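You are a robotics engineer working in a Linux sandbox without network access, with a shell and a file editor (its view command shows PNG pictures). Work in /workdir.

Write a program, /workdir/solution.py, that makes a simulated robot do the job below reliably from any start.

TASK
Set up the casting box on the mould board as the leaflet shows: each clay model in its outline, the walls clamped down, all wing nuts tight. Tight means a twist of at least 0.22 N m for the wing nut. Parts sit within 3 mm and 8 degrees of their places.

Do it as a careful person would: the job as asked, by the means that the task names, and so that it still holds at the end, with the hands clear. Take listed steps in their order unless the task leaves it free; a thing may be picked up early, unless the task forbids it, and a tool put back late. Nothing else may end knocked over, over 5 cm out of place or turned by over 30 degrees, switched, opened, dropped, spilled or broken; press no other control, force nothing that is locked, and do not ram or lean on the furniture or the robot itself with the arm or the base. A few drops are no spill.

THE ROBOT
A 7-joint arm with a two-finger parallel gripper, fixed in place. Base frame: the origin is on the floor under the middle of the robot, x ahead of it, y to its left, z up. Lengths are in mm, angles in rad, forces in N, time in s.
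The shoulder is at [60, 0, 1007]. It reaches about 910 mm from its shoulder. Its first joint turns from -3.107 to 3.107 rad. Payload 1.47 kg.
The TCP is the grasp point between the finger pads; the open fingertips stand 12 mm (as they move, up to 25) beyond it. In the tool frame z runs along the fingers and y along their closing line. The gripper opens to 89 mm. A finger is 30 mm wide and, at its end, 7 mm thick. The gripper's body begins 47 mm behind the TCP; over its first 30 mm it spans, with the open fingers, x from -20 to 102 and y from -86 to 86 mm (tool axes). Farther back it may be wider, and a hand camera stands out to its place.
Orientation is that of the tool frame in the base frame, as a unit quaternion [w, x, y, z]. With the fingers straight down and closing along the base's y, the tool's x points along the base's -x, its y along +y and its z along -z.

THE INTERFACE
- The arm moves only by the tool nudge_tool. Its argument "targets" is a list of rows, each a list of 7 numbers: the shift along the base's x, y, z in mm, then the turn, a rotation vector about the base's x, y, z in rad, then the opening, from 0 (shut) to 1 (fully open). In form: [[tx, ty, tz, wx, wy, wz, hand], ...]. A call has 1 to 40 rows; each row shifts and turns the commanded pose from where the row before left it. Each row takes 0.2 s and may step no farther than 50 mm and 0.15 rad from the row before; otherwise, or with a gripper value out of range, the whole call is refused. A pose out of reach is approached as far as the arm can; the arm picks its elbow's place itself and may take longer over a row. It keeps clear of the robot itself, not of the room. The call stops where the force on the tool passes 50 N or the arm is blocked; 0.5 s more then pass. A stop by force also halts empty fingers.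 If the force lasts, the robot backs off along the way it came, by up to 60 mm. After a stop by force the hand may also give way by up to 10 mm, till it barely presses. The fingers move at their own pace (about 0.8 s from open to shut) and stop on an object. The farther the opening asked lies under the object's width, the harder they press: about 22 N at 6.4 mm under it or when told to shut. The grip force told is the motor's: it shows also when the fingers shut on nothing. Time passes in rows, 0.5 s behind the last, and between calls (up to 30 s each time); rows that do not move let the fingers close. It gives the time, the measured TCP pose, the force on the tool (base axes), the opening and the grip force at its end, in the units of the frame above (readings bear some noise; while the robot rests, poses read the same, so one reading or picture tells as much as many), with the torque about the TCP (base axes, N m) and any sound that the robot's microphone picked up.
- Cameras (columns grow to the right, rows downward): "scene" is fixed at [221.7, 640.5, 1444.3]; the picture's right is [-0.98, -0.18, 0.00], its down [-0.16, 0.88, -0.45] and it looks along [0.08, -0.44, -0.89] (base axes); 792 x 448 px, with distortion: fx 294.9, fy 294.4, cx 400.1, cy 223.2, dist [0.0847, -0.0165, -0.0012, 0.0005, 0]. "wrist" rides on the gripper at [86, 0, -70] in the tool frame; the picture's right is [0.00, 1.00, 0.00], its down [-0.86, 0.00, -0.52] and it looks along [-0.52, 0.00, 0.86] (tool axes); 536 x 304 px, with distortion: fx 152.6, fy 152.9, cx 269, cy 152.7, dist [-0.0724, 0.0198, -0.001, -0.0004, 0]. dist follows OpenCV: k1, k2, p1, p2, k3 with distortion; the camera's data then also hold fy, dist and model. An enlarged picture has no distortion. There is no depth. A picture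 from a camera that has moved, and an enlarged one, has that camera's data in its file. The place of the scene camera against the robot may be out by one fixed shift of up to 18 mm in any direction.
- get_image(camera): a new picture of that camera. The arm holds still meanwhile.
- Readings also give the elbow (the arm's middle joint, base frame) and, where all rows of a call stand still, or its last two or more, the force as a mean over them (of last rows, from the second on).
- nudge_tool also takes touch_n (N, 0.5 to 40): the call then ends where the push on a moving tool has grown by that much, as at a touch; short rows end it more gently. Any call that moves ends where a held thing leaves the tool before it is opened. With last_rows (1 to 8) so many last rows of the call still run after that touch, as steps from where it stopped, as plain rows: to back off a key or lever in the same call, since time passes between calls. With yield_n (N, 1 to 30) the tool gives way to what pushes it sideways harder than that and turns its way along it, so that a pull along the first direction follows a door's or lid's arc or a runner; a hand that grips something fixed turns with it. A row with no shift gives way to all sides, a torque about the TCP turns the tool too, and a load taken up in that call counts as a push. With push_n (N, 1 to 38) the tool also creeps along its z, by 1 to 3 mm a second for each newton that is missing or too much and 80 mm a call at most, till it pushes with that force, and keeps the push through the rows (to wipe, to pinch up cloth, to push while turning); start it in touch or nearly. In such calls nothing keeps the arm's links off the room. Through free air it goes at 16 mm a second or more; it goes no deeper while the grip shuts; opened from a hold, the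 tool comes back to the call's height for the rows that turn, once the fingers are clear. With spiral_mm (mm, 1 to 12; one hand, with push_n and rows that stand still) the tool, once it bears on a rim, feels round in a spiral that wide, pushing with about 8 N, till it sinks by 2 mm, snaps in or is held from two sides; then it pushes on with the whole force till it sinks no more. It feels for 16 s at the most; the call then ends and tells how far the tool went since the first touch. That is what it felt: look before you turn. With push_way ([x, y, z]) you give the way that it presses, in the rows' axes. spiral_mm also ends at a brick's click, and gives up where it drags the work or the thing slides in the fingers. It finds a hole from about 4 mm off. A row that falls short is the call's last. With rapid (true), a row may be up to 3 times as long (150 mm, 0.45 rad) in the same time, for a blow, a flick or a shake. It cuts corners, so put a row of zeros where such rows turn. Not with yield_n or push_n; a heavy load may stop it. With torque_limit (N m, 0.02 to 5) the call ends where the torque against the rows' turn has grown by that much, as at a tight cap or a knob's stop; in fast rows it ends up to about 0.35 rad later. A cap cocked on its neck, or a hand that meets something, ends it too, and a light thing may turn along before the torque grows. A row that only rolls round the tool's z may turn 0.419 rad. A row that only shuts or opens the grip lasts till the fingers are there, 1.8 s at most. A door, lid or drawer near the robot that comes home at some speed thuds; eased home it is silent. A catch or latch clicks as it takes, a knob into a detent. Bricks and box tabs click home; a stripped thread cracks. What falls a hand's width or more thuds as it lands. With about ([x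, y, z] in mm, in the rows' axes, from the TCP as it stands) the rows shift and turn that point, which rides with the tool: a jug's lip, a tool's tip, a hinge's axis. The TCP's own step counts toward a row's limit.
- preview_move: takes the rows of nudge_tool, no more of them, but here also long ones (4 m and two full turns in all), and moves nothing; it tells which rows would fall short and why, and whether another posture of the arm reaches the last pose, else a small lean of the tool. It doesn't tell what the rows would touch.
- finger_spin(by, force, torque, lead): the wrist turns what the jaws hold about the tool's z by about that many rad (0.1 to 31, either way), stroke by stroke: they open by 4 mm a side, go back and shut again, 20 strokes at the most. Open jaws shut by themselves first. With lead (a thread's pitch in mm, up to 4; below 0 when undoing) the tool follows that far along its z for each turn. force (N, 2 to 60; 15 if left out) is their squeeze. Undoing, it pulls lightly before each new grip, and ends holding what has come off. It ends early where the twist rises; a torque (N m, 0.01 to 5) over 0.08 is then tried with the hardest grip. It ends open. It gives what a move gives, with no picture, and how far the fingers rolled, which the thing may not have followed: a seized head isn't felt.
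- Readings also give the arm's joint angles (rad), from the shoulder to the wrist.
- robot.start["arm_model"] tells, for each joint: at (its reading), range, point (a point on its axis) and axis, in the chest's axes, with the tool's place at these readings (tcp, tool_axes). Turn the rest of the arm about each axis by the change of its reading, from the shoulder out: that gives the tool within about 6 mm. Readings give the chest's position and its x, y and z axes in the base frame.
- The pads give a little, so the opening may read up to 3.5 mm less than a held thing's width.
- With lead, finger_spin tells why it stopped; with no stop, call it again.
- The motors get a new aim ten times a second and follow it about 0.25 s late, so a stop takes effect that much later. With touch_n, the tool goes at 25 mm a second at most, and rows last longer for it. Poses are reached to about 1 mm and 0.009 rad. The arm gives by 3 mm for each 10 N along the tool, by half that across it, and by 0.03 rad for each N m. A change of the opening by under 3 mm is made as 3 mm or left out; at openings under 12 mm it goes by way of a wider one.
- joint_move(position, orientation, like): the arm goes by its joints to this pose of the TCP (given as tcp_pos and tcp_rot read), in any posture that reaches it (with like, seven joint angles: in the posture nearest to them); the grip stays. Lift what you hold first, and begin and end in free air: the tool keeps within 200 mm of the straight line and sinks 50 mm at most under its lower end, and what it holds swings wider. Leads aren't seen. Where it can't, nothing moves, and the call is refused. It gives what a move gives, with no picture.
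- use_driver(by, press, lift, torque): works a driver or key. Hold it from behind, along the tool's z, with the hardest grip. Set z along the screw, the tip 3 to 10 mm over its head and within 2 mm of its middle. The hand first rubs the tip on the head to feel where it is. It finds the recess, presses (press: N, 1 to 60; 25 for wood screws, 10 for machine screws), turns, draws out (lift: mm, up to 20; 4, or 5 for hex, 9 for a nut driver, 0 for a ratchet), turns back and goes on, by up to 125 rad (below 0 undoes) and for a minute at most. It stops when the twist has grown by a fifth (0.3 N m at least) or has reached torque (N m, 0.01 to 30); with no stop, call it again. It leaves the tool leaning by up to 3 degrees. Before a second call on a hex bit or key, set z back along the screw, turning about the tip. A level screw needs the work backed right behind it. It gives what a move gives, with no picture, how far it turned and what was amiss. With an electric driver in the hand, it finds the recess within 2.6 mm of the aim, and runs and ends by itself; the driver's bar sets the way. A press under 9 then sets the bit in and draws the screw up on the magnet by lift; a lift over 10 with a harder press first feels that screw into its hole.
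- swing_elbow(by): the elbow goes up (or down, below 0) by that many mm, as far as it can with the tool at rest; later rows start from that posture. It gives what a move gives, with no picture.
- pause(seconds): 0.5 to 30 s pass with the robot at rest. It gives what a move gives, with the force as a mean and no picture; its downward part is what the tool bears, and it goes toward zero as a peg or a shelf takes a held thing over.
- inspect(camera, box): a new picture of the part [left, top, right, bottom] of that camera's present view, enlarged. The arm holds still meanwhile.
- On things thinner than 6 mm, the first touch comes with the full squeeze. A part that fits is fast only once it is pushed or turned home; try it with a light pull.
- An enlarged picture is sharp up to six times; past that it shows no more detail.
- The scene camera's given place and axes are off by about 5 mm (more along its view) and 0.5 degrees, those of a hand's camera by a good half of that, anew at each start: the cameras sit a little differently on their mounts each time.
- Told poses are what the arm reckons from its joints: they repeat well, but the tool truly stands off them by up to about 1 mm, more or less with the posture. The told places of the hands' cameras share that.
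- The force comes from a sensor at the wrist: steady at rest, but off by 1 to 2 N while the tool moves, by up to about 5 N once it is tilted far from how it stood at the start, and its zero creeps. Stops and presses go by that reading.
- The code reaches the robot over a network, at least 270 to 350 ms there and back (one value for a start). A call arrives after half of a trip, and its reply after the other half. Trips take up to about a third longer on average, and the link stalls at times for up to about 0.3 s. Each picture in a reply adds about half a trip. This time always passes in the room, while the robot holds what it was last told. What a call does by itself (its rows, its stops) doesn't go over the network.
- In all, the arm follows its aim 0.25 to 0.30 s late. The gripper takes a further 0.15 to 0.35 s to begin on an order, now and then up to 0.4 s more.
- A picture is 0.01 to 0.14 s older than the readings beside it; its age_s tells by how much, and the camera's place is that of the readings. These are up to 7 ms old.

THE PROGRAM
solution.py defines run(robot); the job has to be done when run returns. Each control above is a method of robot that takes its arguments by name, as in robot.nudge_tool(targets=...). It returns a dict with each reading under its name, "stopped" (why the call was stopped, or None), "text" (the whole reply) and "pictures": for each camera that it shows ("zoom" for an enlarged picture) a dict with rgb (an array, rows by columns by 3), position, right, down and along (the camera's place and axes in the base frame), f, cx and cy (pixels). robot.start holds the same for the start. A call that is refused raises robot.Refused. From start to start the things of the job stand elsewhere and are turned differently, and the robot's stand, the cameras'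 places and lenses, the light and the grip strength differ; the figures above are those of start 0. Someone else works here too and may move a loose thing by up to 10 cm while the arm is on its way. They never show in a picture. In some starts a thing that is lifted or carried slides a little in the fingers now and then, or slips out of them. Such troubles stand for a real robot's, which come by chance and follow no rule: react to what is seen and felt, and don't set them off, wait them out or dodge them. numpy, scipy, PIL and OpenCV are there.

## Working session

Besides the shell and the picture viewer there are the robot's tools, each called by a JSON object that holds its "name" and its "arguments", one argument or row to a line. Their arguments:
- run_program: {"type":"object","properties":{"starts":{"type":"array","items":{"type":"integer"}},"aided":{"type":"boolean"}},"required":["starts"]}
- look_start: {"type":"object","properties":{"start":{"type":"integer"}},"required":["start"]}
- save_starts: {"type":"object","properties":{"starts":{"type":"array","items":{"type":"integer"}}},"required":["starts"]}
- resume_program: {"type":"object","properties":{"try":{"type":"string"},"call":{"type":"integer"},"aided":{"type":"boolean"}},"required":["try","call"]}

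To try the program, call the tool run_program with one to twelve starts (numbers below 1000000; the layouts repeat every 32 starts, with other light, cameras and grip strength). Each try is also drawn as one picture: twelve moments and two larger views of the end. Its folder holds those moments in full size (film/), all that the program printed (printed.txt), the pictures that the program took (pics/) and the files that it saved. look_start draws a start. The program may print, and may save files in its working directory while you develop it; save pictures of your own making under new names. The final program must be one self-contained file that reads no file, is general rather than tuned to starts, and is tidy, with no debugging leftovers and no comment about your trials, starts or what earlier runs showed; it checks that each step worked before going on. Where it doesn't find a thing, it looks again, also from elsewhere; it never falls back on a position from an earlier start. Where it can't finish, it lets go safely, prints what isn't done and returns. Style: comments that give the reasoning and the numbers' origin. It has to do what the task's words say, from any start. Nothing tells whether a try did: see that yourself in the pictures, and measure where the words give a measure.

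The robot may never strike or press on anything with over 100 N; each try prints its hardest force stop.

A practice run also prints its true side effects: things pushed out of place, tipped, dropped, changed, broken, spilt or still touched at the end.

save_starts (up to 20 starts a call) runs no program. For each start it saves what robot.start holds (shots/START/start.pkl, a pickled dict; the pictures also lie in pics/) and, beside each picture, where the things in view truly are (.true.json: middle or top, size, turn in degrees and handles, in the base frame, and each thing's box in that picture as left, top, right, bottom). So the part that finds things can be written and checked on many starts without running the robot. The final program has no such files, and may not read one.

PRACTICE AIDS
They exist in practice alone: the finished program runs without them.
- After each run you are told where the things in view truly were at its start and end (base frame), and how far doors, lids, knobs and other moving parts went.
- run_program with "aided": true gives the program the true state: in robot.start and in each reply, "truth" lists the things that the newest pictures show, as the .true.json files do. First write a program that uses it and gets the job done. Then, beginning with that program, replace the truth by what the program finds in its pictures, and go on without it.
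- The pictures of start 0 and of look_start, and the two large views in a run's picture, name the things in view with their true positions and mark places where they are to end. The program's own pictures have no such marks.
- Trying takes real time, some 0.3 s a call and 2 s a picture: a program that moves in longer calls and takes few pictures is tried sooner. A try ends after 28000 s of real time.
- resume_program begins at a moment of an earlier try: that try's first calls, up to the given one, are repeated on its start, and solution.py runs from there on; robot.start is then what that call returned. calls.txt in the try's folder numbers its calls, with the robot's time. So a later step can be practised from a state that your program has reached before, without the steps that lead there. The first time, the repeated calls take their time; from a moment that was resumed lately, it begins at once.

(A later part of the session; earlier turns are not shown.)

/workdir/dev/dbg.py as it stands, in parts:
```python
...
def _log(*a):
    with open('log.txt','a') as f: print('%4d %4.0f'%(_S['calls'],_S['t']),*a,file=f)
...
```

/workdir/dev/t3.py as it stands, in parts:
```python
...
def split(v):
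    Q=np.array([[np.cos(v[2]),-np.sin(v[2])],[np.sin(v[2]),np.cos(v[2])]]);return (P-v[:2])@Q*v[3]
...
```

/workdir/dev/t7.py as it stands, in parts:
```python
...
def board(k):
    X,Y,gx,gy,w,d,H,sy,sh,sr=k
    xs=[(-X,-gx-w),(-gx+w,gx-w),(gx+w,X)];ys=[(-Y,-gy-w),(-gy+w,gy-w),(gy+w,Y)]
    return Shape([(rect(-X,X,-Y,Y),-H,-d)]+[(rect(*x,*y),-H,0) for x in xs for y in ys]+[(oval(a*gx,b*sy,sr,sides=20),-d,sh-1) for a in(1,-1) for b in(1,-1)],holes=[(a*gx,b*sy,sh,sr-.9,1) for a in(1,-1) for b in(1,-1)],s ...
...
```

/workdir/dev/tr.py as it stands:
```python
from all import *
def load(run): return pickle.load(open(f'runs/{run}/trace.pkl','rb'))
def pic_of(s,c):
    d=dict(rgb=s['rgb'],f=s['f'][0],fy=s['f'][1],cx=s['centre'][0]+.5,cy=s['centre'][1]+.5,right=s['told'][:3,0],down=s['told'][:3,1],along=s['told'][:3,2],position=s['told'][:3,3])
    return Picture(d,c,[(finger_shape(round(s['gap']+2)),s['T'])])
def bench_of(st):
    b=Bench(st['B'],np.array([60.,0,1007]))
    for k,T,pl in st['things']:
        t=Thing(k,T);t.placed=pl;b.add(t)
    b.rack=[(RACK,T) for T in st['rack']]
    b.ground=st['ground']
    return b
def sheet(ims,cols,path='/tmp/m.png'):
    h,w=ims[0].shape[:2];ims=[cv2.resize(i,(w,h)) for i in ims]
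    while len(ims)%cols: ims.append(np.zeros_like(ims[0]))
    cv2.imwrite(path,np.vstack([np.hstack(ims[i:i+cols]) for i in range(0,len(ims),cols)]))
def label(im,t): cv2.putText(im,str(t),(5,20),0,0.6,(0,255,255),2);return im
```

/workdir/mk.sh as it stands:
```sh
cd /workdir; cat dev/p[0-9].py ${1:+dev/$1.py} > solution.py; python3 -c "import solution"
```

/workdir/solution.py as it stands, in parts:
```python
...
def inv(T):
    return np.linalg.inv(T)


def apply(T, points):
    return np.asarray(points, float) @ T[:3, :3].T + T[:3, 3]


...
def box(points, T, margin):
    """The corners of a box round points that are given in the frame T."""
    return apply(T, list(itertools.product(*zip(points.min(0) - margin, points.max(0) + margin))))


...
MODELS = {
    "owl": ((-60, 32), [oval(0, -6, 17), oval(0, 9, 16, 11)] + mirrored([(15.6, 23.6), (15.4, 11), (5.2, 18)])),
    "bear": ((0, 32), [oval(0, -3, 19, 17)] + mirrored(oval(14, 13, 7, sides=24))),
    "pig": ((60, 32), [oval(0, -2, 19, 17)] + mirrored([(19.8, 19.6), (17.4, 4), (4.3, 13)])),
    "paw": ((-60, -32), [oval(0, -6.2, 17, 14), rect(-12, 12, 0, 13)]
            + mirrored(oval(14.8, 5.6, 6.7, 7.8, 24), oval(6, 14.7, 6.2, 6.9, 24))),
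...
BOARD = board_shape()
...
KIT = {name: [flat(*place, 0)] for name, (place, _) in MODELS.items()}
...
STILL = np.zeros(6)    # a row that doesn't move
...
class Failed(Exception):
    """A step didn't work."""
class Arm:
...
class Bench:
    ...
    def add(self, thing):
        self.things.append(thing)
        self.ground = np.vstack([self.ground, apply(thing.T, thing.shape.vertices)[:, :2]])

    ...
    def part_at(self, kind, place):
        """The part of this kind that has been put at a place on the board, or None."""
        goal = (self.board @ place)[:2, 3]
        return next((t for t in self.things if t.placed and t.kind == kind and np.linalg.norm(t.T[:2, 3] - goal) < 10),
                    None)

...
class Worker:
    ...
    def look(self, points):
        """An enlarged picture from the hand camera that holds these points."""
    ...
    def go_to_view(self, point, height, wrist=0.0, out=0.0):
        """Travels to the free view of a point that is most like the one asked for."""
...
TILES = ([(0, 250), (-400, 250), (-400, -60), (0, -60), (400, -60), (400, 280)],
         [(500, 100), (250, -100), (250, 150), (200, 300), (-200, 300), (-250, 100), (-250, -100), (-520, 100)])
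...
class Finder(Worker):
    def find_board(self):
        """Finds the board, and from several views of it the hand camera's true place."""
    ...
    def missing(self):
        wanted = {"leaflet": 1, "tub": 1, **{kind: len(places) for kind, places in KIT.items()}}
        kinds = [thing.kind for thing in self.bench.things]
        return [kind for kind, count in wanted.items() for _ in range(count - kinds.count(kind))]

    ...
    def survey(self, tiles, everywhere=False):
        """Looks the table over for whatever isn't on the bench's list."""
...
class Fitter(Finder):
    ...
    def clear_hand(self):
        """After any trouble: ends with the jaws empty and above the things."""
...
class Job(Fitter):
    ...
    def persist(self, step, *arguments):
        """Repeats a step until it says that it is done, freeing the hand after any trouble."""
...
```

```bash
cd /workdir; for s in 5 13 14 15 16 17 18 19; do echo "=== $s"; grep -B3 -A3 "FAILED" runs/026_start$s/log.txt | grep -v "^--" | grep -v "found no way" | cut -c1-190 | grep -B3 -A2 "FAILED" ; grep "== tight" runs/026_start$s/log.txt | tail -4 | awk '{print $7,$8,$NF}' | tr '\n' ';'; echo; done
```

```text
=== 5
  50  137 locate bear True [ 383.3 -466.9  746.6] moved 0.5 merit [1.28, 0.74] r 568
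  55  149 pick bear w 46.2 gap 45.6 play 7.0 polar [0.41, 0.0, 0.0] J3 -0.23
  56  151   ! nudge_tool {} stopped in row 7: the held thing left the tool; the commanded pose is now the measured one [] gap 15.6 F [-0.1, -0.5, 0.2]
  57  152   FAILED the bear slipped out of the fingers
  72  178 locate bear True [ 285.4 -342.8  746.5] moved 0.6 merit [1.28, 0.71] r 410
  72  178 locate bear True [ 285.4 -342.8  746.5] moved 81.0 merit [1.28, 0.71] r 410
--
 472 1130  aside [ 350.4 -244.9  826.5]
 474 1132 locate nut True [ 272.3 -244.6  748.6] moved 0.6 merit [1.03, 0.79] r 324
 479 1148 pick nut w 41.5 gap 40.7 play 7.0 polar [2.6, -0.0, -0.0] J3 0.28
 484 1167   FAILED the nut has turned in the fingers
 487 1175   FAILED the nut has turned in the fingers
 490 1183   lower 24.8 True err [0.28, -0.44, 0.01]
 492 1186  aside [ 383.6 -406.8  824.8]
 494 1189 locate nut True [ 357.5 -256.3  748.6] moved 8.2 merit [1.14, 0.86] r 393
 499 1203 pick nut w 41.5 gap 40.7 play 7.0 polar [1.96, 0.0, -0.0] J3 0.12
 500 1208   ! nudge_tool {} stopped in row 5: the held thing left the tool; the commanded pose is now the measured one [] gap 0.0 F [-0.6, -0.7, -0.3]
 501 1209   FAILED the nut slipped out of the fingers
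 509 1226 locate nut True [ 315.9 -215.9  747.6] moved 7.4 merit [1.15, 0.73] r 335
 509 1226 locate nut True [ 315.9 -215.9  747.6] moved 75.5 merit [1.15, 0.73] r 335
0.03 twists 0.46;0.36 twists 0.41;0.67 twists 0.42;0.32 twists 0.39;
=== 13
 221  539  sits washer True [-0.2  0.3 -0.   0.  -0.  -0.2] sup 0.95
 221  539 == installed washer
 223  543 locate washer True [621.9 263.7 743.9] moved 0.6 merit [1.17, 0.64] r 621
 227  556   FAILED the jaws shut to 0 mm, the washer measures 22
 235  568 locate washer True [676.5 253.4 744. ] moved 0.5 merit [1.17, 0.69] r 667
 235  568 locate washer True [676.5 253.4 744. ] moved 55.6 merit [1.17, 0.69] r 667
--
 473 1247 locate nut True [716.8  79.4 747.8] moved 0.5 merit [1.26, 0.96] r 662
 478 1261 pick nut w 41.5 gap 40.9 play 7.0 polar [1.59, 0.0, 0.0] J3 -0.05
 479 1266   ! nudge_tool {} stopped in row 18: the held thing left the tool; the commanded pose is now the measured one ['heard: thud'] gap 29.0 F [-0.2, 0.2, 0.4]
 480 1268   FAILED the nut slipped out of the fingers
 488 1282 locate nut True [715.3  50.9 750.5] moved 0.9 merit [1.03, 0.58] r 657
 488 1282 locate nut True [715.3  50.9 750.5] moved 52.3 merit [1.03, 0.58] r 657
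0.37 twists 0.43;-0.19 twists 0.40;-0.41 twists 0.47;-1.42 twists 0.43;
=== 14
 536 1438  stood [624.7 -28.2 750.6] [-0.1  0.4  0.1  1.8 -0.   0.9  0. ]
 538 1440 locate nut True [621.3 -27.8 750.7] moved 3.4 merit [1.16, 0.65] r 562
 543 1454   ! nudge_tool {} stopped in row 5: the held thing left the tool; the commanded pose is now the measured one [] gap 0.0 F [-1.0, -1.1, -0.1]
 544 1455   FAILED the nut slipped out of the fingers
 548 1462 locate nut True [616.3 -26.6 750.7] moved 5.6 merit [1.2, 0.62] r 557
 553 1476 pick nut w 16.0 gap 16.8 play 7.0 polar [-1.39, -0.0, 0.0] J3 0.25
0.69 twists 0.43;0.68 twists 0.41;0.23 twists 0.43;0.22 twists 0.44;
=== 15
 302  770 locate nut True [ 373.6 -488.4  749.3] moved 2.2 merit [1.18, 0.48] r 580
 307  784 pick nut w 16.0 gap 16.7 play 7.0 polar [-1.34, -0.0, 0.0] J3 0.18
 308  786   ! nudge_tool {} stopped in row 6: the held thing left the tool; the commanded pose is now the measured one ['heard: thud'] gap 0.0 F [-0.9, -0.3, -0.6]
 309  787   FAILED the nut slipped out of the fingers
 317  804 locate nut True [ 351.7 -343.5  746.8] moved 0.8 merit [1.18, 1.01] r 451
 317  804 locate nut True [ 351.7 -343.5  746.8] moved 127.3 merit [1.18, 1.01] r 451
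--
 496 1341 locate nut True [ 706.7 -447.5  746.8] moved 0.7 merit [1.19, 1.06] r 786
 501 1355 pick nut w 18.5 gap 16.7 play 6.0 polar [0.77, -0.49, -0.1] J3 -0.36
 502 1357   ! nudge_tool {} stopped in row 4: the held thing left the tool; the commanded pose is now the measured one [] gap 0.0 F [-0.5, -0.6, -1.1]
 503 1358   FAILED the nut slipped out of the fingers
 511 1374 locate nut True [ 659.9 -418.8  749.4] moved 0.3 merit [1.02, 0.53] r 732
 511 1374 locate nut True [ 659.9 -418.8  749.4] moved 77.6 merit [1.02, 0.53] r 732
0.54 twists 0.41;1.13 twists 0.47;-0.71 twists 0.46;-0.10 twists 0.45;
=== 16
 226  556 locate washer True [668.9  82.8 744.3] moved 0.6 merit [1.14, 0.72] r 614
 231  570 pick washer w 21.9 gap 22.1 play 7.0 polar [0.08, -0.0, 0.0] J3 -0.07
 232  572   ! nudge_tool {} stopped in row 8: the held thing left the tool; the commanded pose is now the measured one ['heard: thud'] gap 0.0 F [0.7, -0.3, 0.1]
 233  574   FAILED the washer slipped out of the fingers
 241  585 locate washer True [652.  164.2 744.3] moved 0.6 merit [1.28, 0.69] r 614
 241  585 locate washer True [652.  164.2 744.3] moved 77.0 merit [1.28, 0.69] r 614
--
 495 1299 locate nut True [725.7 -95.  748.2] moved 7.2 merit [1.11, 0.9] r 672
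 500 1314 pick nut w 41.5 gap 40.8 play 7.0 polar [-2.11, -0.0, -0.0] J3 0.36
 504 1329   ! nudge_tool {'touch_n': 2.5} stopped in row 11: the held thing left the tool; the commanded pose is now the measured one [] gap 29.1 F [0.5, 4.1, -1.4]
 505 1331   FAILED the nut has turned in the fingers
 510 1346   lower 24.9 True err [0.38, 0.11, -0.03]
 512 1349  aside [716.1 -66.  824.9]
-0.51 twists 0.42;-0.02 twists 0.45;0.02 twists 0.45;-0.68 twists 0.48;
=== 17
 227  587 == installed bar
 229  591 locate washer True [ 658.8 -258.   744.1] moved 0.2 merit [1.26, 0.66] r 652
 232  603   lower(pick) 2.8
 232  603   FAILED a finger met something on the way down to the washer
 236  612 locate washer True [ 658.8 -258.1  744.1] moved 0.1 merit [1.28, 0.64] r 652
 241  628 pick washer w 21.9 gap 21.6 play 7.0 polar [2.77, -0.0, -0.0] J3 -0.56
0.27 twists 0.54;0.00 twists 0.49;-1.20 twists 0.48;-0.37 twists 0.41;
=== 18
  49  147  sits owl True [ 0.2  0.1 -0.   0.  -0.   0.1] sup 0.92
  49  147 == installed owl
  52  153 locate bear True [342.5  18.4 746.5] moved 0.3 merit [1.31, 0.64] r 283
  56  164   FAILED the jaws shut to 0 mm, the bear measures 46
  64  177 locate bear True [262.3  51.9 746.2] moved 0.2 merit [1.27, 0.59] r 209
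  64  177 locate bear True [262.3  51.9 746.2] moved 86.9 merit [1.27, 0.59] r 209
0.50 twists 0.42;-0.45 twists 0.43;0.44 twists 0.47;0.03 twists 0.43;
=== 19
 458 1170 == screwed
 460 1174 locate nut True [ 381.7 -254.6  748.4] moved 0.4 merit [1.01, 0.85] r 410
 465 1187   ! nudge_tool {} stopped in row 5: the held thing left the tool; the commanded pose is now the measured one [] gap 0.0 F [0.4, -1.0, -0.9]
 466 1188   FAILED the nut slipped out of the fingers
 470 1195 locate nut True [ 379.8 -257.2  748.4] moved 2.8 merit [1.01, 0.86] r 410
 475 1208 pick nut w 41.4 gap 40.8 play 6.0 polar [0.28, 0.0, 0.0] J3 -0.08
--
 559 1450 locate nut True [ 540.7 -448.6  751. ] moved 3.9 merit [1.08, 0.53] r 658
 564 1465 pick nut w 16.0 gap 16.8 play 7.0 polar [-1.36, -0.0, 0.0] J3 0.20
 565 1468   ! nudge_tool {} stopped in row 11: the held thing left the tool; the commanded pose is now the measured one ['heard: thud'] gap 0.0 F [0.1, -0.6, -0.5]
 566 1469   FAILED the nut slipped out of the fingers
 570 1475 locate nut True [ 426.3 -216.9  748.6] moved 47.5 merit [0.92, 0.63] r 426
 575 1488 pick nut w 18.5 gap 19.5 play 6.0 polar [1.15, 0.0, -0.0] J3 0.16
-0.22 twists 0.41;0.71 twists 0.59;-0.31 twists 0.44;-0.55 twists 0.45;
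```

View /workdir/runs/026_start19/film.png

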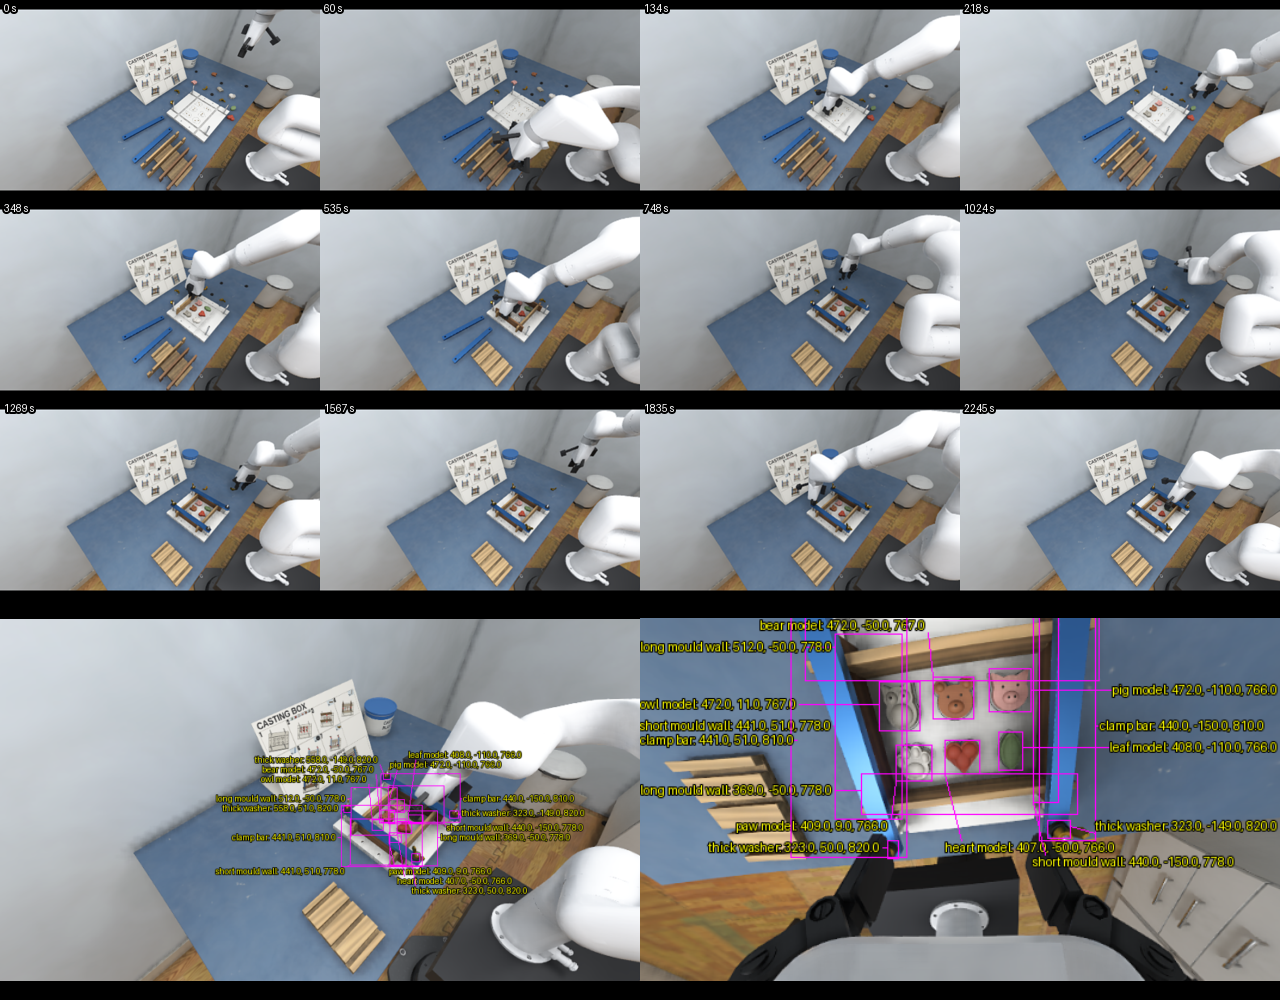

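```bash
cd /workdir && python3 - <<'E'
import glob,re,collections
picks=collections.Counter(); slips=collections.Counter(); n=0
for f in sorted(glob.glob('runs/02[1-36]_*/log.txt')):
    L=open(f).read().split('\n'); n+=1; last=None; row=[]
    for i,l in enumerate(L):
        m=re.search(r'pick (.*?) w ([\d.]+)',l)
        if m:
            k=m.group(1); w=float(m.group(2))
            k='model' if k in('owl','bear','pig','paw','heart','leaf') else k
            if k=='nut': k+=' wing' if w>30 else ' hub' if w==16 else ' axis'
            picks[k]+=1; last=(k,int(l.split()[0]),float(l.split()[1]))
        m=re.search(r'FAILED the (.*) (slipped|has turned)',l)
        if m:
            c=int(l.split()[0])
            row.append((m.group(1),m.group(2)[:4],last[0],c-last[1],'t',l.split()[1]))
        m=re.search(r' hold \[(.*?)\]',l)
        if m:
            v=[float(x) for x in m.group(1).split()]
            if max(map(abs,v[:3]))>2.5 or max(map(abs,v[3:]))>4: row.append(('slid',last[0],v,'t',l.split()[1]))
    print(f.split('/')[1],row)
print(n,picks)
E
```

```text
022_start2 [('slid', 'model', [1.3, -0.8, 0.5, 0.0, 0.5, 9.8], 't', '191'), ('slid', 'long wall', [4.1, 0.0, 7.1, 0.1, 6.2, -0.0], 't', '360'), ('bar', 'slip', 'short wall', 15, 't', '984'), ('nut', 'slip', 'nut wing', 2, 't', '1367')]
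022_start3 [('slid', 'model', [-0.2, 0.4, 0.3, 0.1, 0.3, 5.3], 't', '351'), ('long wall', 'slip', 'long wall', 2, 't', '585'), ('long wall', 'slip', 'long wall', 20, 't', '857')]
022_start4 [('nut', 'has ', 'nut wing', 4, 't', '950'), ('nut', 'slip', 'nut wing', 7, 't', '958')]
022_start5 [('slid', 'model', [1.2, -0.3, 0.7, -0.2, 0.5, 5.5], 't', '271'), ('slid', 'long wall', [-0.3, -0.0, 11.6, 0.0, 3.5, 0.0], 't', '660'), ('slid', 'short wall', [0.4, -0.2, 7.7, -0.1, 0.1, 0.0], 't', '726'), ('short wall', 'slip', 'short wall', 47, 't', '811'), ('nut', 'slip', 'nut wing', 4, 't', '1298')]
022_start6 [('bear', 'slip', 'model', 15, 't', '155'), ('slid', 'model', [-0.1, 0.1, 0.5, 0.4, -0.2, -4.8], 't', '251'), ('slid', 'model', [-6.1, 0.4, 3.0, -0.5, -6.9, 1.1], 't', '280')]
022_start7 [('slid', 'long wall', [2.2, -0.0, 3.2, -0.0, 3.4, -0.1], 't', '365'), ('bar', 'slip', 'short wall', 17, 't', '472'), ('nut', 'slip', 'nut wing', 2, 't', '780')]
023_start10 []
023_start11 [('slid', 'washer', [-1.3, -0.1, 1.9, 0.1, 1.0, 17.7], 't', '738')]
023_start12 [('bar', 'slip', 'short wall', 16, 't', '505'), ('slid', 'bar', [1.2, 0.0, 5.6, -0.0, 3.9, -0.0], 't', '602')]
023_start13 [('long wall', 'slip', 'model', 19, 't', '345'), ('nut', 'slip', 'nut wing', 2, 't', '939')]
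023_start3 [('slid', 'bar', [1.4, -0.2, 3.1, 0.0, 2.3, 0.5], 't', '592'), ('nut', 'slip', 'nut hub', 2, 't', '994'), ('nut', 'slip', 'nut wing', 4, 't', '1218')]
023_start5 [('slid', 'model', [0.8, -0.2, 0.6, 0.0, 0.5, 5.2], 't', '298'), ('nut', 'slip', 'nut wing', 2, 't', '1132'), ('nut', 'slip', 'nut wing', 4, 't', '1392')]
023_start8 []
023_start9 [('slid', 'washer', [0.8, 0.1, 0.6, -0.2, 0.5, 5.7], 't', '687')]
026_start13 [('slid', 'bar', [1.1, -0.2, 2.8, -0.0, 2.1, 0.2], 't', '452'), ('nut', 'slip', 'nut wing', 2, 't', '1268')]
026_start14 [('slid', 'nut hub', [1.0, -0.1, -0.5, 0.3, 0.9, 8.9], 't', '1100'), ('nut', 'slip', 'nut wing', 15, 't', '1455')]
026_start15 [('slid', 'model', [-0.1, 0.2, 0.0, 0.2, -1.0, 4.8], 't', '281'), ('slid', 'short wall', [1.9, 0.3, 2.7, 0.2, 1.9, -0.0], 't', '399'), ('slid', 'short wall', [2.7, 0.3, 5.2, 0.1, 2.9, 0.1], 't', '438'), ('nut', 'slip', 'nut hub', 2, 't', '787'), ('nut', 'slip', 'nut axis', 2, 't', '1358')]
026_start16 [('slid', 'model', [-0.7, 0.4, 0.7, 0.2, 0.6, 5.3], 't', '283'), ('washer', 'slip', 'washer', 2, 't', '574'), ('nut', 'has ', 'nut wing', 5, 't', '1331')]
026_start17 []
026_start18 [('slid', 'nut hub', [-0.1, -0.2, 4.6, -0.0, -0.1, 0.2], 't', '904')]
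026_start19 [('nut', 'slip', 'nut hub', 46, 't', '1188'), ('nut', 'slip', 'nut hub', 2, 't', '1469')]
026_start5 [('bear', 'slip', 'model', 2, 't', '152'), ('slid', 'model', [-0.8, 0.1, 4.0, 0.4, 1.8, -0.3], 't', '253'), ('slid', 'model', [-0.6, -0.0, 1.3, -0.1, 0.2, 12.2], 't', '312'), ('slid', 'nut hub', [0.0, -0.1, -0.2, 0.1, 0.7, -4.4], 't', '964'), ('nut', 'has ', 'nut wing', 5, 't', '1167'), ('nut', 'has ', 'nut wing', 8, 't', '1175'), ('nut', 'slip', 'nut wing', 2, 't', '1209')]
22 Counter({'model': 145, 'nut wing': 98, 'washer': 93, 'nut hub': 86, 'bar': 53, 'long wall': 52, 'short wall': 42, 'nut axis': 27})
```

```bash
cd /workdir && for r in 022_start2 022_start3 022_start5 022_start7 023_start12 023_start13; do echo "== $r"; grep -B3 -A3 "wall slipped\|bar slipped" runs/$r/log.txt | cut -c1-190; done; cat dev/t_m.py
```

```text
== 022_start2
 474  964 == installed short wall
 476  967 locate bar True [427.6 620.9 746.4] moved 0.6 merit [1.11, 0.74] r 721
 481  982   ! nudge_tool {} stopped in row 5: the held thing left the tool; the commanded pose is now the measured one [] gap 0.0 F [0.0, -1.2, 0.1]
 482  984   FAILED the bar slipped out of the fingers
 486  993 locate bar True [429.  621.6 746.3] moved 1.5 merit [1.1, 0.76] r 723
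 491 1008 pick bar w 24.0 gap 24.4 play 6.0 polar [-1.49, 0.11, -0.08] J3 0.14
 493 1020   lower 24.9 True err [-0.06, 0.01, 0.08]
== 022_start3
 249  567 locate long wall True [573.8 142.1 771.6] moved 5.9 merit [1.1, 0.91] r 533
 254  581 pick long wall w 8.7 gap 8.7 play 7.0 polar [-0.67, -0.0, 0.0] J3 0.13
 255  583   ! nudge_tool {} stopped in row 6: the held thing left the tool; the commanded pose is now the measured one [] gap 0.0 F [-0.7, -0.1, -0.1]
 256  585   FAILED the long wall slipped out of the fingers
 260  592 locate long wall True [562.5 169.4 772.5] moved 34.0 merit [1.18, 0.99] r 531
 265  608 pick long wall w 8.6 gap 8.7 play 7.0 polar [-0.4, -0.0, 0.0] J3 0.11
 267  612  hold [-0.9  0.2  1.2  0.1  0.  -0.1] sup 0.74
--
 386  838 == installed long wall
 388  841 locate long wall True [654.4  41.8 772. ] moved 6.1 merit [1.11, 0.87] r 596
 393  856   ! nudge_tool {} stopped in row 5: the held thing left the tool; the commanded pose is now the measured one [] gap 0.0 F [-0.2, -0.2, -1.0]
 394  857   FAILED the long wall slipped out of the fingers
 398  865 locate long wall True [657.7  41.1 772. ] moved 6.7 merit [1.1, 0.9] r 599
 403  879 pick long wall w 8.8 gap 8.7 play 7.0 polar [-0.66, -0.0, 0.0] J3 0.06
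 405  885  hold [-1.7 -0.   0.6  0.  -0.3 -0.2] sup 0.80
== 022_start5
 410  791 == installed short wall
 412  796 locate short wall True [276.5 257.2 772.1] moved 0.8 merit [1.18, 0.74] r 336
 417  809   ! nudge_tool {} stopped in row 5: the held thing left the tool; the commanded pose is now the measured one [] gap 0.0 F [-0.2, -0.2, -0.6]
 418  811   FAILED the short wall slipped out of the fingers
 422  818 locate short wall True [276.5 257.4 772.1] moved 5.8 merit [1.19, 0.79] r 336
 427  832 pick short wall w 8.6 gap 8.7 play 7.0 polar [-0.63, -0.0, 0.0] J3 -0.04
 429  836  hold [-0.4 -0.1  0.6 -0.1  1.3  0. ] sup 0.78
== 022_start7
 180  451 == installed short wall
 183  456 locate bar True [417.  608.2 746.2] moved 0.9 merit [1.12, 0.67] r 705
 188  470   ! nudge_tool {} stopped in row 5: the held thing left the tool; the commanded pose is now the measured one [] gap 0.0 F [0.1, -0.5, -0.3]
 189  472   FAILED the bar slipped out of the fingers
 193  480 locate bar True [417.1 608.6 746. ] moved 1.2 merit [1.12, 0.66] r 706
 198  495 pick bar w 24.0 gap 24.0 play 7.0 polar [-1.2, -0.0, -0.0] J3 0.12
 200  500  hold [ 0.9 -0.  -0.1 -0.   0.4 -0.1] sup 0.74
== 023_start12
 191  487 == installed short wall
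 193  490 locate bar True [612.6 397.  746.7] moved 0.4 merit [1.11, 0.77] r 680
 198  504   ! nudge_tool {} stopped in row 5: the held thing left the tool; the commanded pose is now the measured one [] gap 0.0 F [0.8, 0.2, -0.1]
 199  505   FAILED the bar slipped out of the fingers
 203  513 locate bar True [613.6 397.5 746.8] moved 0.9 merit [1.09, 0.78] r 681
 208  528 pick bar w 24.0 gap 24.1 play 7.0 polar [-0.84, -0.0, 0.0] J3 0.19
 210  532  hold [ 0.7 -0.1 -1.4 -0.  -0.7  0.1] sup 0.73
== 023_start13
 129  323 == installed owl
 132  329 locate long wall True [ 86.  591.3 771.7] moved 0.4 merit [0.94, 0.59] r 592
 137  344   ! nudge_tool {} stopped in row 5: the held thing left the tool; the commanded pose is now the measured one [] gap 0.0 F [-0.3, 0.3, -0.1]
 138  345   FAILED the long wall slipped out of the fingers
 142  353 locate long wall True [ 85.2 591.8 771.7] moved 6.2 merit [1.01, 0.55] r 592
 147  367 pick long wall w 9.0 gap 8.8 play 7.0 polar [-0.61, -0.0, -0.0] J3 0.25
 149  371  hold [ 0.2  0.2 -0.2  0.1 -0.  -0. ] sup 0.74
from tr import *
run=sys.argv[1];a,b=map(int,sys.argv[2:4])
tr=load(run)
ims=[label(s['rgb'][...,::-1].copy(),s['call']) for s in tr['shots'] if a<=s['call']<=b]
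print(len(ims))
sheet(ims[:12],3)
```

```bash
cd /workdir && cp solution.py dev/solution_026_dbg.py && mkdir -p dev/bak1 && cp dev/p[0-9].py dev/bak1/ && cat > dev/chaos_part.py <<'E'


# ---- practice only: lets go of parts in mid carry ----
_C=dict(armed=None,done=set(),rng=None)
_seat0=Job.seat
def _seat(s,goal):
    key=(s.held.kind,tuple(goal[:2,3].round()))
    if key not in _C['done'] and _C['rng'].random()<_P.get(s.held.kind,_P['model']):
        _C['armed']=s
    _C['done'].add(key)
    try: return _seat0(s,goal)
    finally: _C['armed']=None
Job.seat=_seat
_rows0=Arm.rows
def _rows(a,steps,gaps=None,**o):
    j=_C['armed']
    if j is None or gaps: return _rows0(a,steps,gaps,**o)
    _C['armed']=None
    k=int(_C['rng'].integers(0,max(1,min(len(steps)-2,_ROWS))))
    steps=steps[:k+4]; g=a.gap+14
    _rows0(a,steps,[0]*k+[g]*(len(steps)-k))
    _rows0(a,[STILL]*2,[0]*2)
    a.stopped='the held thing left the tool'; a.aim=a.T
    _log('CHAOS drop',j.held.kind,'row',k,'at',apply(inv(j.bench.board),a.T[:3,3]))
Arm.rows=_rows
def _persist(self,step,*arguments):
    trouble=None;fails=0
    for _ in range(12):
        try:
            if trouble:
                self.clear_hand();trouble=None
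            if step(*arguments): return
        except Failed as failure:
            trouble=failure;fails+=1+2*('to be found' in str(failure))
            if fails>4: break
    raise trouble or Failed('too many steps')
Job.persist=_persist
def _chaos(j):
    for kind in KIT:
        for place in KIT[kind]:
            try: j.persist(j.install,kind,place)
            except Failed as e:
                _log('CHAOS LOST',kind,e);print('LOST',kind,e)
                with contextlib.suppress(Failed):
                    j.clear_hand();j.go_to_view(j.bench.board[:3,3],300,out=0.2);j.look(box(BOARD.vertices,j.bench.board,200))
                if kind not in MODELS and kind!='nut' and kind!='washer': return
                if kind=='washer': KIT['nut']=[p for p in KIT['nut'] if j.bench.part_at('washer',p)];break
                if kind=='nut': return
def _run(robot):
    j=Job(robot);_C['rng']=np.random.default_rng(int(abs(j.pictures['wrist']['rgb'].astype(int).sum()))%100000)
    j.find_board()
    for tiles in TILES:
        if j.missing(): j.survey(tiles)
    _chaos(j)
E
cat dev/dbg.py dev/chaos_part.py > dev/chaos.py; cat >> dev/chaos.py <<'E'
_P={'model':0.7,'long wall':0,'short wall':0,'bar':0.3,'washer':0.7,'nut':1};_ROWS=14
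E
sh mk.sh chaos
```

```text
(no output)
```

{"name": "run_program", "arguments": {
  "starts": [32,33,34,35,36,37,38,39]
}}

```text
start 32: the program ran to its end; ended at 2195 s after 983 calls; force stops 0; side effects: none; picture: runs/027_start32/film.png
truly, at the start (base frame, mm): owl model middle [584.0, 12.0, 749.0], turned 142.0 degrees; bear model middle [745.0, -110.0, 749.0], turned -47.0 degrees; pig model middle [723.0, -30.0, 748.0], turned -159.0 degrees; paw model middle [540.0, 106.0, 748.0], turned 149.0 degrees; heart model middle [720.0, 152.0, 748.0], turned 90.0 degrees; leaf model middle [812.0, 155.0, 748.0], turned 11.0 degrees; long mould wall middle [217.0, 506.0, 772.0], turned -22.0 degrees; short mould wall middle [183.0, 421.0, 772.0], turned -22.0 degrees; clamp bar middle [394.0, 695.0, 746.0], turned -40.0 degrees; long mould wall middle [234.0, 549.0, 772.0], turned -22.0 degrees; short mould wall middle [200.0, 464.0, 772.0], turned -22.0 degrees; clamp bar middle [328.0, 671.0, 746.0], turned -42.0 degrees; thick washer middle [601.0, 162.0, 744.0], turned -74.0 degrees; thick washer middle [631.0, -85.0, 744.0], turned 66.0 degrees; thick washer middle [663.0, 25.0, 744.0], turned -113.0 degrees; thick washer middle [816.0, 2.0, 744.0], turned -112.0 degrees
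truly, at the end (base frame, mm): owl model middle [433.0, 376.0, 767.0], turned -45.0 degrees; bear model middle [476.0, 334.0, 767.0], turned -45.0 degrees; pig model middle [518.0, 292.0, 766.0], turned -45.0 degrees; paw model middle [389.0, 331.0, 766.0], turned -45.0 degrees; heart model middle [553.0, 122.0, 753.0], turned 98.0 degrees; long mould wall middle [504.0, 362.0, 778.0], turned 135.0 degrees; short mould wall middle [524.0, 241.0, 778.0], turned -135.0 degrees; clamp bar middle [382.0, 382.0, 810.0], turned -135.0 degrees; long mould wall middle [402.0, 260.0, 778.0], turned 135.0 degrees; short mould wall middle [383.0, 382.0, 778.0], turned -135.0 degrees; clamp bar middle [524.0, 241.0, 810.0], turned 45.0 degrees; thick washer middle [466.0, 465.0, 820.0], turned -125.0 degrees; thick washer middle [627.0, 200.0, 751.0], turned -77.0 degrees; thick washer middle [607.0, 324.0, 820.0], turned -84.0 degrees; thick washer middle [298.0, 298.0, 820.0], turned -60.0 degrees; wing nut middle [573.0, 213.0, 750.0], turned -137.0 degrees
LOST heart the jaws shut to 12 mm, the heart measures 40
LOST leaf the jaws shut to 19 mm, the leaf measures 46
LOST washer no washer is to be found

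start 33: the program ran to its end; ended at 2655 s after 1018 calls; force stops 0; side effects: none; picture: runs/027_start33/film.png
truly, at the start (base frame, mm): owl model middle [416.0, 81.0, 749.0], turned -141.0 degrees; bear model middle [699.0, 56.0, 749.0], turned -72.0 degrees; pig model middle [630.0, 213.0, 748.0], turned -163.0 degrees; paw model middle [499.0, 238.0, 748.0], turned 119.0 degrees; heart model middle [736.0, 243.0, 748.0], turned -163.0 degrees; leaf model middle [612.0, 296.0, 748.0], turned -153.0 degrees; long mould wall middle [84.0, 565.0, 772.0], turned -50.0 degrees; short mould wall middle [13.0, 505.0, 772.0], turned -50.0 degrees; clamp bar middle [377.0, 601.0, 746.0], turned -48.0 degrees; long mould wall middle [119.0, 594.0, 772.0], turned -50.0 degrees; short mould wall middle [49.0, 535.0, 772.0], turned -50.0 degrees; clamp bar middle [178.0, 629.0, 746.0], turned 133.0 degrees; thick washer middle [523.0, -2.0, 744.0], turned -139.0 degrees; thick washer middle [286.0, 170.0, 744.0], turned -63.0 degrees; thick washer middle [342.0, 110.0, 744.0], turned 162.0 degrees; thick washer middle [695.0, 149.0, 744.0], turned -140.0 degrees
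truly, at the end (base frame, mm): owl model middle [393.0, 311.0, 767.0], turned -105.0 degrees; bear model middle [369.0, 370.0, 767.0], turned -45.0 degrees; pig model middle [539.0, 151.0, 748.0], turned -148.0 degrees; paw model middle [283.0, 367.0, 766.0], turned -45.0 degrees; heart model middle [323.0, 323.0, 766.0], turned -44.0 degrees; leaf model middle [638.0, 271.0, 748.0], turned 25.0 degrees; long mould wall middle [295.0, 296.0, 778.0], turned -45.0 degrees; short mould wall middle [418.0, 276.0, 778.0], turned -135.0 degrees; clamp bar middle [418.0, 276.0, 810.0], turned -135.0 degrees; long mould wall middle [398.0, 398.0, 778.0], turned -45.0 degrees; short mould wall middle [276.0, 418.0, 778.0], turned -135.0 degrees; clamp bar middle [276.0, 417.0, 810.0], turned -135.0 degrees; thick washer middle [334.0, 193.0, 820.0], turned -103.0 degrees; thick washer middle [360.0, 501.0, 820.0], turned -19.0 degrees; thick washer middle [193.0, 334.0, 820.0], turned -156.0 degrees; thick washer middle [501.0, 359.0, 820.0], turned -135.0 degrees
LOST owl the jaws shut to 5 mm, the owl measures 34
LOST pig the pig touched down too early
LOST leaf the leaf touched down too early
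LOST nut too many steps

start 34: the program ran to its end; ended at 1001 s after 481 calls; force stops 0; side effects: mb short wall is still touched; picture: runs/027_start34/film.png
truly, at the start (base frame, mm): owl model middle [487.0, 111.0, 749.0], turned 149.0 degrees; bear model middle [715.0, -83.0, 749.0], turned -35.0 degrees; pig model middle [763.0, 46.0, 748.0], turned 100.0 degrees; paw model middle [685.0, 9.0, 748.0], turned -71.0 degrees; heart model middle [726.0, 335.0, 748.0], turned -65.0 degrees; leaf model middle [615.0, 255.0, 748.0], turned 46.0 degrees; long mould wall middle [131.0, 552.0, 772.0], turned -53.0 degrees; short mould wall middle [58.0, 496.0, 772.0], turned -53.0 degrees; clamp bar middle [281.0, 731.0, 746.0], turned -127.0 degrees; long mould wall middle [167.0, 580.0, 772.0], turned -53.0 degrees; short mould wall middle [94.0, 524.0, 772.0], turned -53.0 degrees; clamp bar middle [428.0, 621.0, 746.0], turned -36.0 degrees; thick washer middle [645.0, 307.0, 744.0], turned 127.0 degrees; thick washer middle [771.0, 153.0, 744.0], turned 112.0 degrees; thick washer middle [491.0, 45.0, 744.0], turned -40.0 degrees; thick washer middle [661.0, 179.0, 744.0], turned -162.0 degrees
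truly, at the end (base frame, mm): owl model middle [397.0, 412.0, 767.0], turned -45.0 degrees; bear model middle [440.0, 369.0, 767.0], turned -45.0 degrees; pig model middle [480.0, 325.0, 771.0], turned -55.0 degrees; paw model middle [353.0, 367.0, 766.0], turned -45.0 degrees; heart model middle [393.0, 323.0, 766.0], turned -45.0 degrees; leaf model middle [474.0, 282.0, 766.0], turned 125.0 degrees; long mould wall middle [368.0, 283.0, 778.0], turned 135.0 degrees; short mould wall middle [313.0, 506.0, 776.0], turned -134.0 degrees; clamp bar middle [281.0, 731.0, 746.0], turned -127.0 degrees; long mould wall middle [476.0, 391.0, 778.0], turned 135.0 degrees; short mould wall middle [497.0, 270.0, 795.0], turned -135.0 degrees; clamp bar middle [428.0, 621.0, 746.0], turned -36.0 degrees; thick washer middle [645.0, 307.0, 744.0], turned 127.0 degrees; thick washer middle [771.0, 153.0, 744.0], turned 112.0 degrees; thick washer middle [491.0, 45.0, 744.0], turned -40.0 degrees; thick washer middle [661.0, 179.0, 744.0], turned -162.0 degrees
LOST leaf a finger met something on the way down to the leaf
LOST short wall the arm didn't arrive: it fell short

start 35: the program ran to its end; ended at 1995 s after 981 calls; force stops 0; side effects: none; picture: runs/027_start35/film.png
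truly, at the start (base frame, mm): owl model middle [578.0, 116.0, 749.0], turned -29.0 degrees; bear model middle [523.0, 45.0, 749.0], turned 112.0 degrees; pig model middle [851.0, 92.0, 748.0], turned -54.0 degrees; paw model middle [663.0, 17.0, 748.0], turned 63.0 degrees; heart model middle [743.0, 80.0, 748.0], turned -42.0 degrees; leaf model middle [823.0, 306.0, 748.0], turned 100.0 degrees; long mould wall middle [181.0, 470.0, 772.0], turned -51.0 degrees; short mould wall middle [110.0, 412.0, 772.0], turned -51.0 degrees; clamp bar middle [382.0, 626.0, 746.0], turned 126.0 degrees; long mould wall middle [216.0, 499.0, 772.0], turned -51.0 degrees; short mould wall middle [145.0, 441.0, 772.0], turned -51.0 degrees; clamp bar middle [294.0, 579.0, 746.0], turned -55.0 degrees; thick washer middle [446.0, -8.0, 744.0], turned -159.0 degrees; thick washer middle [726.0, -116.0, 744.0], turned -129.0 degrees; thick washer middle [608.0, -68.0, 744.0], turned -130.0 degrees; thick washer middle [617.0, 356.0, 744.0], turned 174.0 degrees
truly, at the end (base frame, mm): owl model middle [398.0, 341.0, 767.0], turned -45.0 degrees; bear model middle [440.0, 299.0, 767.0], turned -45.0 degrees; pig model middle [483.0, 256.0, 766.0], turned -45.0 degrees; paw model middle [353.0, 296.0, 766.0], turned -45.0 degrees; heart model middle [394.0, 252.0, 766.0], turned -45.0 degrees; leaf model middle [545.0, 123.0, 748.0], turned -59.0 degrees; long mould wall middle [366.0, 225.0, 778.0], turned 135.0 degrees; short mould wall middle [347.0, 347.0, 778.0], turned -135.0 degrees; clamp bar middle [347.0, 347.0, 810.0], turned 45.0 degrees; long mould wall middle [468.0, 327.0, 778.0], turned 135.0 degrees; short mould wall middle [487.0, 205.0, 778.0], turned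 -135.0 degrees; clamp bar middle [488.0, 205.0, 810.0], turned -135.0 degrees; thick washer middle [572.0, 289.0, 820.0], turned -109.0 degrees; thick washer middle [404.0, 122.0, 820.0], turned -90.0 degrees; thick washer middle [263.0, 263.0, 820.0], turned -89.0 degrees; thick washer middle [431.0, 430.0, 820.0], turned 16.0 degrees
LOST leaf the leaf doesn't go into its place
LOST nut the nut has turned in the fingers

start 36: the program ran to its end; ended at 2573 s after 1046 calls; force stops 0; side effects: none; picture: runs/027_start36/film.png
truly, at the start (base frame, mm): owl model middle [258.0, -230.0, 749.0], turned 120.0 degrees; bear model middle [364.0, -259.0, 749.0], turned 51.0 degrees; pig model middle [461.0, -333.0, 748.0], turned 55.0 degrees; paw model middle [501.0, -207.0, 748.0], turned 30.0 degrees; heart model middle [617.0, -362.0, 748.0], turned -94.0 degrees; leaf model middle [227.0, -105.0, 748.0], turned -148.0 degrees; long mould wall middle [311.0, 352.0, 772.0], turned -89.0 degrees; short mould wall middle [219.0, 350.0, 772.0], turned -89.0 degrees; clamp bar middle [434.0, 390.0, 746.0], turned -101.0 degrees; long mould wall middle [357.0, 353.0, 772.0], turned -89.0 degrees; short mould wall middle [265.0, 351.0, 772.0], turned -89.0 degrees; clamp bar middle [564.0, 273.0, 746.0], turned -76.0 degrees; thick washer middle [622.0, 69.0, 744.0], turned -34.0 degrees; thick washer middle [599.0, -103.0, 744.0], turned 72.0 degrees; thick washer middle [374.0, -350.0, 744.0], turned -111.0 degrees; thick washer middle [633.0, -58.0, 744.0], turned -2.0 degrees
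truly, at the end (base frame, mm): owl model middle [422.0, 110.0, 767.0], turned -90.0 degrees; bear model middle [423.0, 51.0, 767.0], turned -90.0 degrees; pig model middle [422.0, -10.0, 766.0], turned -90.0 degrees; paw model middle [374.0, -215.0, 748.0], turned 36.0 degrees; heart model middle [382.0, -71.0, 766.0], turned -117.0 degrees; leaf model middle [358.0, -10.0, 766.0], turned -90.0 degrees; long mould wall middle [318.0, 50.0, 778.0], turned -90.0 degrees; short mould wall middle [390.0, 150.0, 778.0], turned -180.0 degrees; clamp bar middle [390.0, 150.0, 810.0], turned 180.0 degrees; long mould wall middle [462.0, 51.0, 778.0], turned -90.0 degrees; short mould wall middle [390.0, -49.0, 778.0], turned -180.0 degrees; clamp bar middle [391.0, -50.0, 810.0], turned 180.0 degrees; thick washer middle [507.0, 150.0, 820.0], turned -151.0 degrees; thick washer middle [272.0, -50.0, 820.0], turned 33.0 degrees; thick washer middle [272.0, 150.0, 820.0], turned 69.0 degrees; thick washer middle [507.0, -50.0, 820.0], turned 135.0 degrees
LOST paw the paw touched down too early
LOST heart the jaws shut to 8 mm, the heart measures 41
LOST nut no nut is to be found

start 37: the program ran to its end; ended at 2123 s after 999 calls; force stops 0; side effects: none; picture: runs/027_start37/film.png
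truly, at the start (base frame, mm): owl model middle [662.0, -322.0, 749.0], turned -150.0 degrees; bear model middle [384.0, -467.0, 749.0], turned -123.0 degrees; pig model middle [341.0, -295.0, 748.0], turned -130.0 degrees; paw model middle [622.0, -114.0, 748.0], turned -103.0 degrees; heart model middle [474.0, -345.0, 748.0], turned 49.0 degrees; leaf model middle [376.0, -406.0, 748.0], turned -101.0 degrees; long mould wall middle [369.0, 254.0, 772.0], turned -92.0 degrees; short mould wall middle [277.0, 257.0, 772.0], turned -92.0 degrees; clamp bar middle [517.0, 267.0, 746.0], turned 98.0 degrees; long mould wall middle [415.0, 253.0, 772.0], turned -92.0 degrees; short mould wall middle [323.0, 256.0, 772.0], turned -92.0 degrees; clamp bar middle [684.0, 329.0, 746.0], turned 101.0 degrees; thick washer middle [368.0, -222.0, 744.0], turned -98.0 degrees; thick washer middle [635.0, -28.0, 744.0], turned 115.0 degrees; thick washer middle [553.0, -304.0, 744.0], turned 102.0 degrees; thick washer middle [443.0, -419.0, 744.0], turned -141.0 degrees
truly, at the end (base frame, mm): owl model middle [291.0, -424.0, 748.0], turned -97.0 degrees; bear model middle [472.0, -50.0, 767.0], turned -90.0 degrees; pig model middle [472.0, -110.0, 766.0], turned -90.0 degrees; paw model middle [409.0, 10.0, 766.0], turned -90.0 degrees; heart model middle [407.0, -50.0, 766.0], turned -91.0 degrees; leaf model middle [502.0, -230.0, 748.0], turned -53.0 degrees; long mould wall middle [368.0, -50.0, 778.0], turned 90.0 degrees; short mould wall middle [441.0, 50.0, 778.0], turned 180.0 degrees; clamp bar middle [440.0, -150.0, 810.0], turned 0.0 degrees; long mould wall middle [512.0, -50.0, 778.0], turned 90.0 degrees; short mould wall middle [440.0, -150.0,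 778.0], turned 180.0 degrees; clamp bar middle [441.0, 50.0, 810.0], turned 0.0 degrees; thick washer middle [558.0, -150.0, 820.0], turned -67.0 degrees; thick washer middle [637.0, -18.0, 751.0], turned 166.0 degrees; thick washer middle [558.0, 50.0, 820.0], turned 142.0 degrees; thick washer middle [437.0, -416.0, 751.0], turned -119.0 degrees
LOST owl the owl doesn't go into its place
LOST leaf the jaws shut to 19 mm, the leaf measures 45
LOST washer no washer is to be found

start 38: the program ran to its end; ended at 1719 s after 790 calls; force stops 0; side effects: none; picture: runs/027_start38/film.png
truly, at the start (base frame, mm): owl model middle [698.0, -289.0, 749.0], turned -154.0 degrees; bear model middle [621.0, -215.0, 749.0], turned 128.0 degrees; pig model middle [383.0, -372.0, 748.0], turned 34.0 degrees; paw model middle [702.0, 147.0, 748.0], turned -20.0 degrees; heart model middle [516.0, -285.0, 748.0], turned -134.0 degrees; leaf model middle [579.0, -114.0, 748.0], turned -128.0 degrees; long mould wall middle [498.0, 401.0, 772.0], turned -99.0 degrees; short mould wall middle [407.0, 416.0, 772.0], turned -99.0 degrees; clamp bar middle [637.0, 431.0, 746.0], turned -78.0 degrees; long mould wall middle [543.0, 393.0, 772.0], turned -99.0 degrees; short mould wall middle [452.0, 408.0, 772.0], turned -99.0 degrees; clamp bar middle [731.0, 404.0, 746.0], turned 92.0 degrees; thick washer middle [471.0, -397.0, 744.0], turned 134.0 degrees; thick washer middle [410.0, -114.0, 744.0], turned -109.0 degrees; thick washer middle [497.0, -151.0, 744.0], turned -73.0 degrees; thick washer middle [735.0, -81.0, 744.0], turned 155.0 degrees
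truly, at the end (base frame, mm): owl model middle [572.0, 160.0, 767.0], turned -90.0 degrees; bear model middle [572.0, 100.0, 767.0], turned -90.0 degrees; pig model middle [573.0, 40.0, 766.0], turned -90.0 degrees; paw model middle [642.0, -215.0, 748.0], turned 51.0 degrees; heart model middle [507.0, 101.0, 766.0], turned -90.0 degrees; leaf model middle [508.0, 41.0, 766.0], turned -90.0 degrees; long mould wall middle [468.0, 100.0, 778.0], turned -90.0 degrees; short mould wall middle [541.0, 200.0, 778.0], turned 180.0 degrees; clamp bar middle [541.0, 0.0, 810.0], turned 0.0 degrees; long mould wall middle [612.0, 101.0, 778.0], turned -90.0 degrees; short mould wall middle [541.0, 0.0, 778.0], turned -180.0 degrees; clamp bar middle [541.0, 201.0, 810.0], turned 0.0 degrees; thick washer middle [422.0, 1.0, 820.0], turned -171.0 degrees; thick washer middle [423.0, 201.0, 820.0], turned -65.0 degrees; thick washer middle [658.0, 0.0, 820.0], turned -117.0 degrees; thick washer middle [658.0, 200.0, 820.0], turned 14.0 degrees
LOST paw the paw touched down too early

start 39: the program ran to its end; ended at 1941 s after 840 calls; force stops 0; side effects: none; picture: runs/027_start39/film.png
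truly, at the start (base frame, mm): owl model middle [746.0, 125.0, 749.0], turned 41.0 degrees; bear model middle [606.0, 142.0, 749.0], turned -103.0 degrees; pig model middle [704.0, 56.0, 748.0], turned -161.0 degrees; paw model middle [537.0, 100.0, 748.0], turned 57.0 degrees; heart model middle [664.0, -4.0, 748.0], turned 10.0 degrees; leaf model middle [733.0, -88.0, 748.0], turned 163.0 degrees; long mould wall middle [193.0, 511.0, 772.0], turned -19.0 degrees; short mould wall middle [163.0, 424.0, 772.0], turned -19.0 degrees; clamp bar middle [303.0, 604.0, 746.0], turned -41.0 degrees; long mould wall middle [208.0, 554.0, 772.0], turned -19.0 degrees; short mould wall middle [178.0, 467.0, 772.0], turned -19.0 degrees; clamp bar middle [417.0, 608.0, 746.0], turned -51.0 degrees; thick washer middle [627.0, 444.0, 744.0], turned 121.0 degrees; thick washer middle [821.0, 67.0, 744.0], turned 40.0 degrees; thick washer middle [466.0, 59.0, 744.0], turned 132.0 degrees; thick washer middle [575.0, -31.0, 744.0], turned 118.0 degrees
truly, at the end (base frame, mm): owl model middle [433.0, 376.0, 767.0], turned -45.0 degrees; bear model middle [476.0, 334.0, 767.0], turned -45.0 degrees; pig model middle [515.0, 289.0, 771.0], turned -55.0 degrees; heart model middle [429.0, 288.0, 766.0], turned -45.0 degrees; leaf model middle [567.0, 172.0, 753.0], turned 135.0 degrees; long mould wall middle [504.0, 362.0, 778.0], turned 135.0 degrees; short mould wall middle [524.0, 240.0, 778.0], turned -135.0 degrees; clamp bar middle [382.0, 382.0, 810.0], turned -135.0 degrees; long mould wall middle [402.0, 260.0, 778.0], turned 135.0 degrees; short mould wall middle [382.0, 382.0, 778.0], turned -135.0 degrees; clamp bar middle [523.0, 240.0, 810.0], turned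 -135.0 degrees; thick washer middle [606.0, 324.0, 820.0], turned -35.0 degrees; thick washer middle [466.0, 465.0, 820.0], turned -175.0 degrees; thick washer middle [299.0, 298.0, 820.0], turned -147.0 degrees; wing nut middle [849.0, 150.0, 748.0], turned -26.0 degrees; wing nut middle [607.0, 324.0, 842.0], turned -135.0 degrees
LOST paw the paw can't be taken where it lies
LOST leaf the jaws shut to 8 mm, the leaf measures 27
LOST washer no washer is to be found
```

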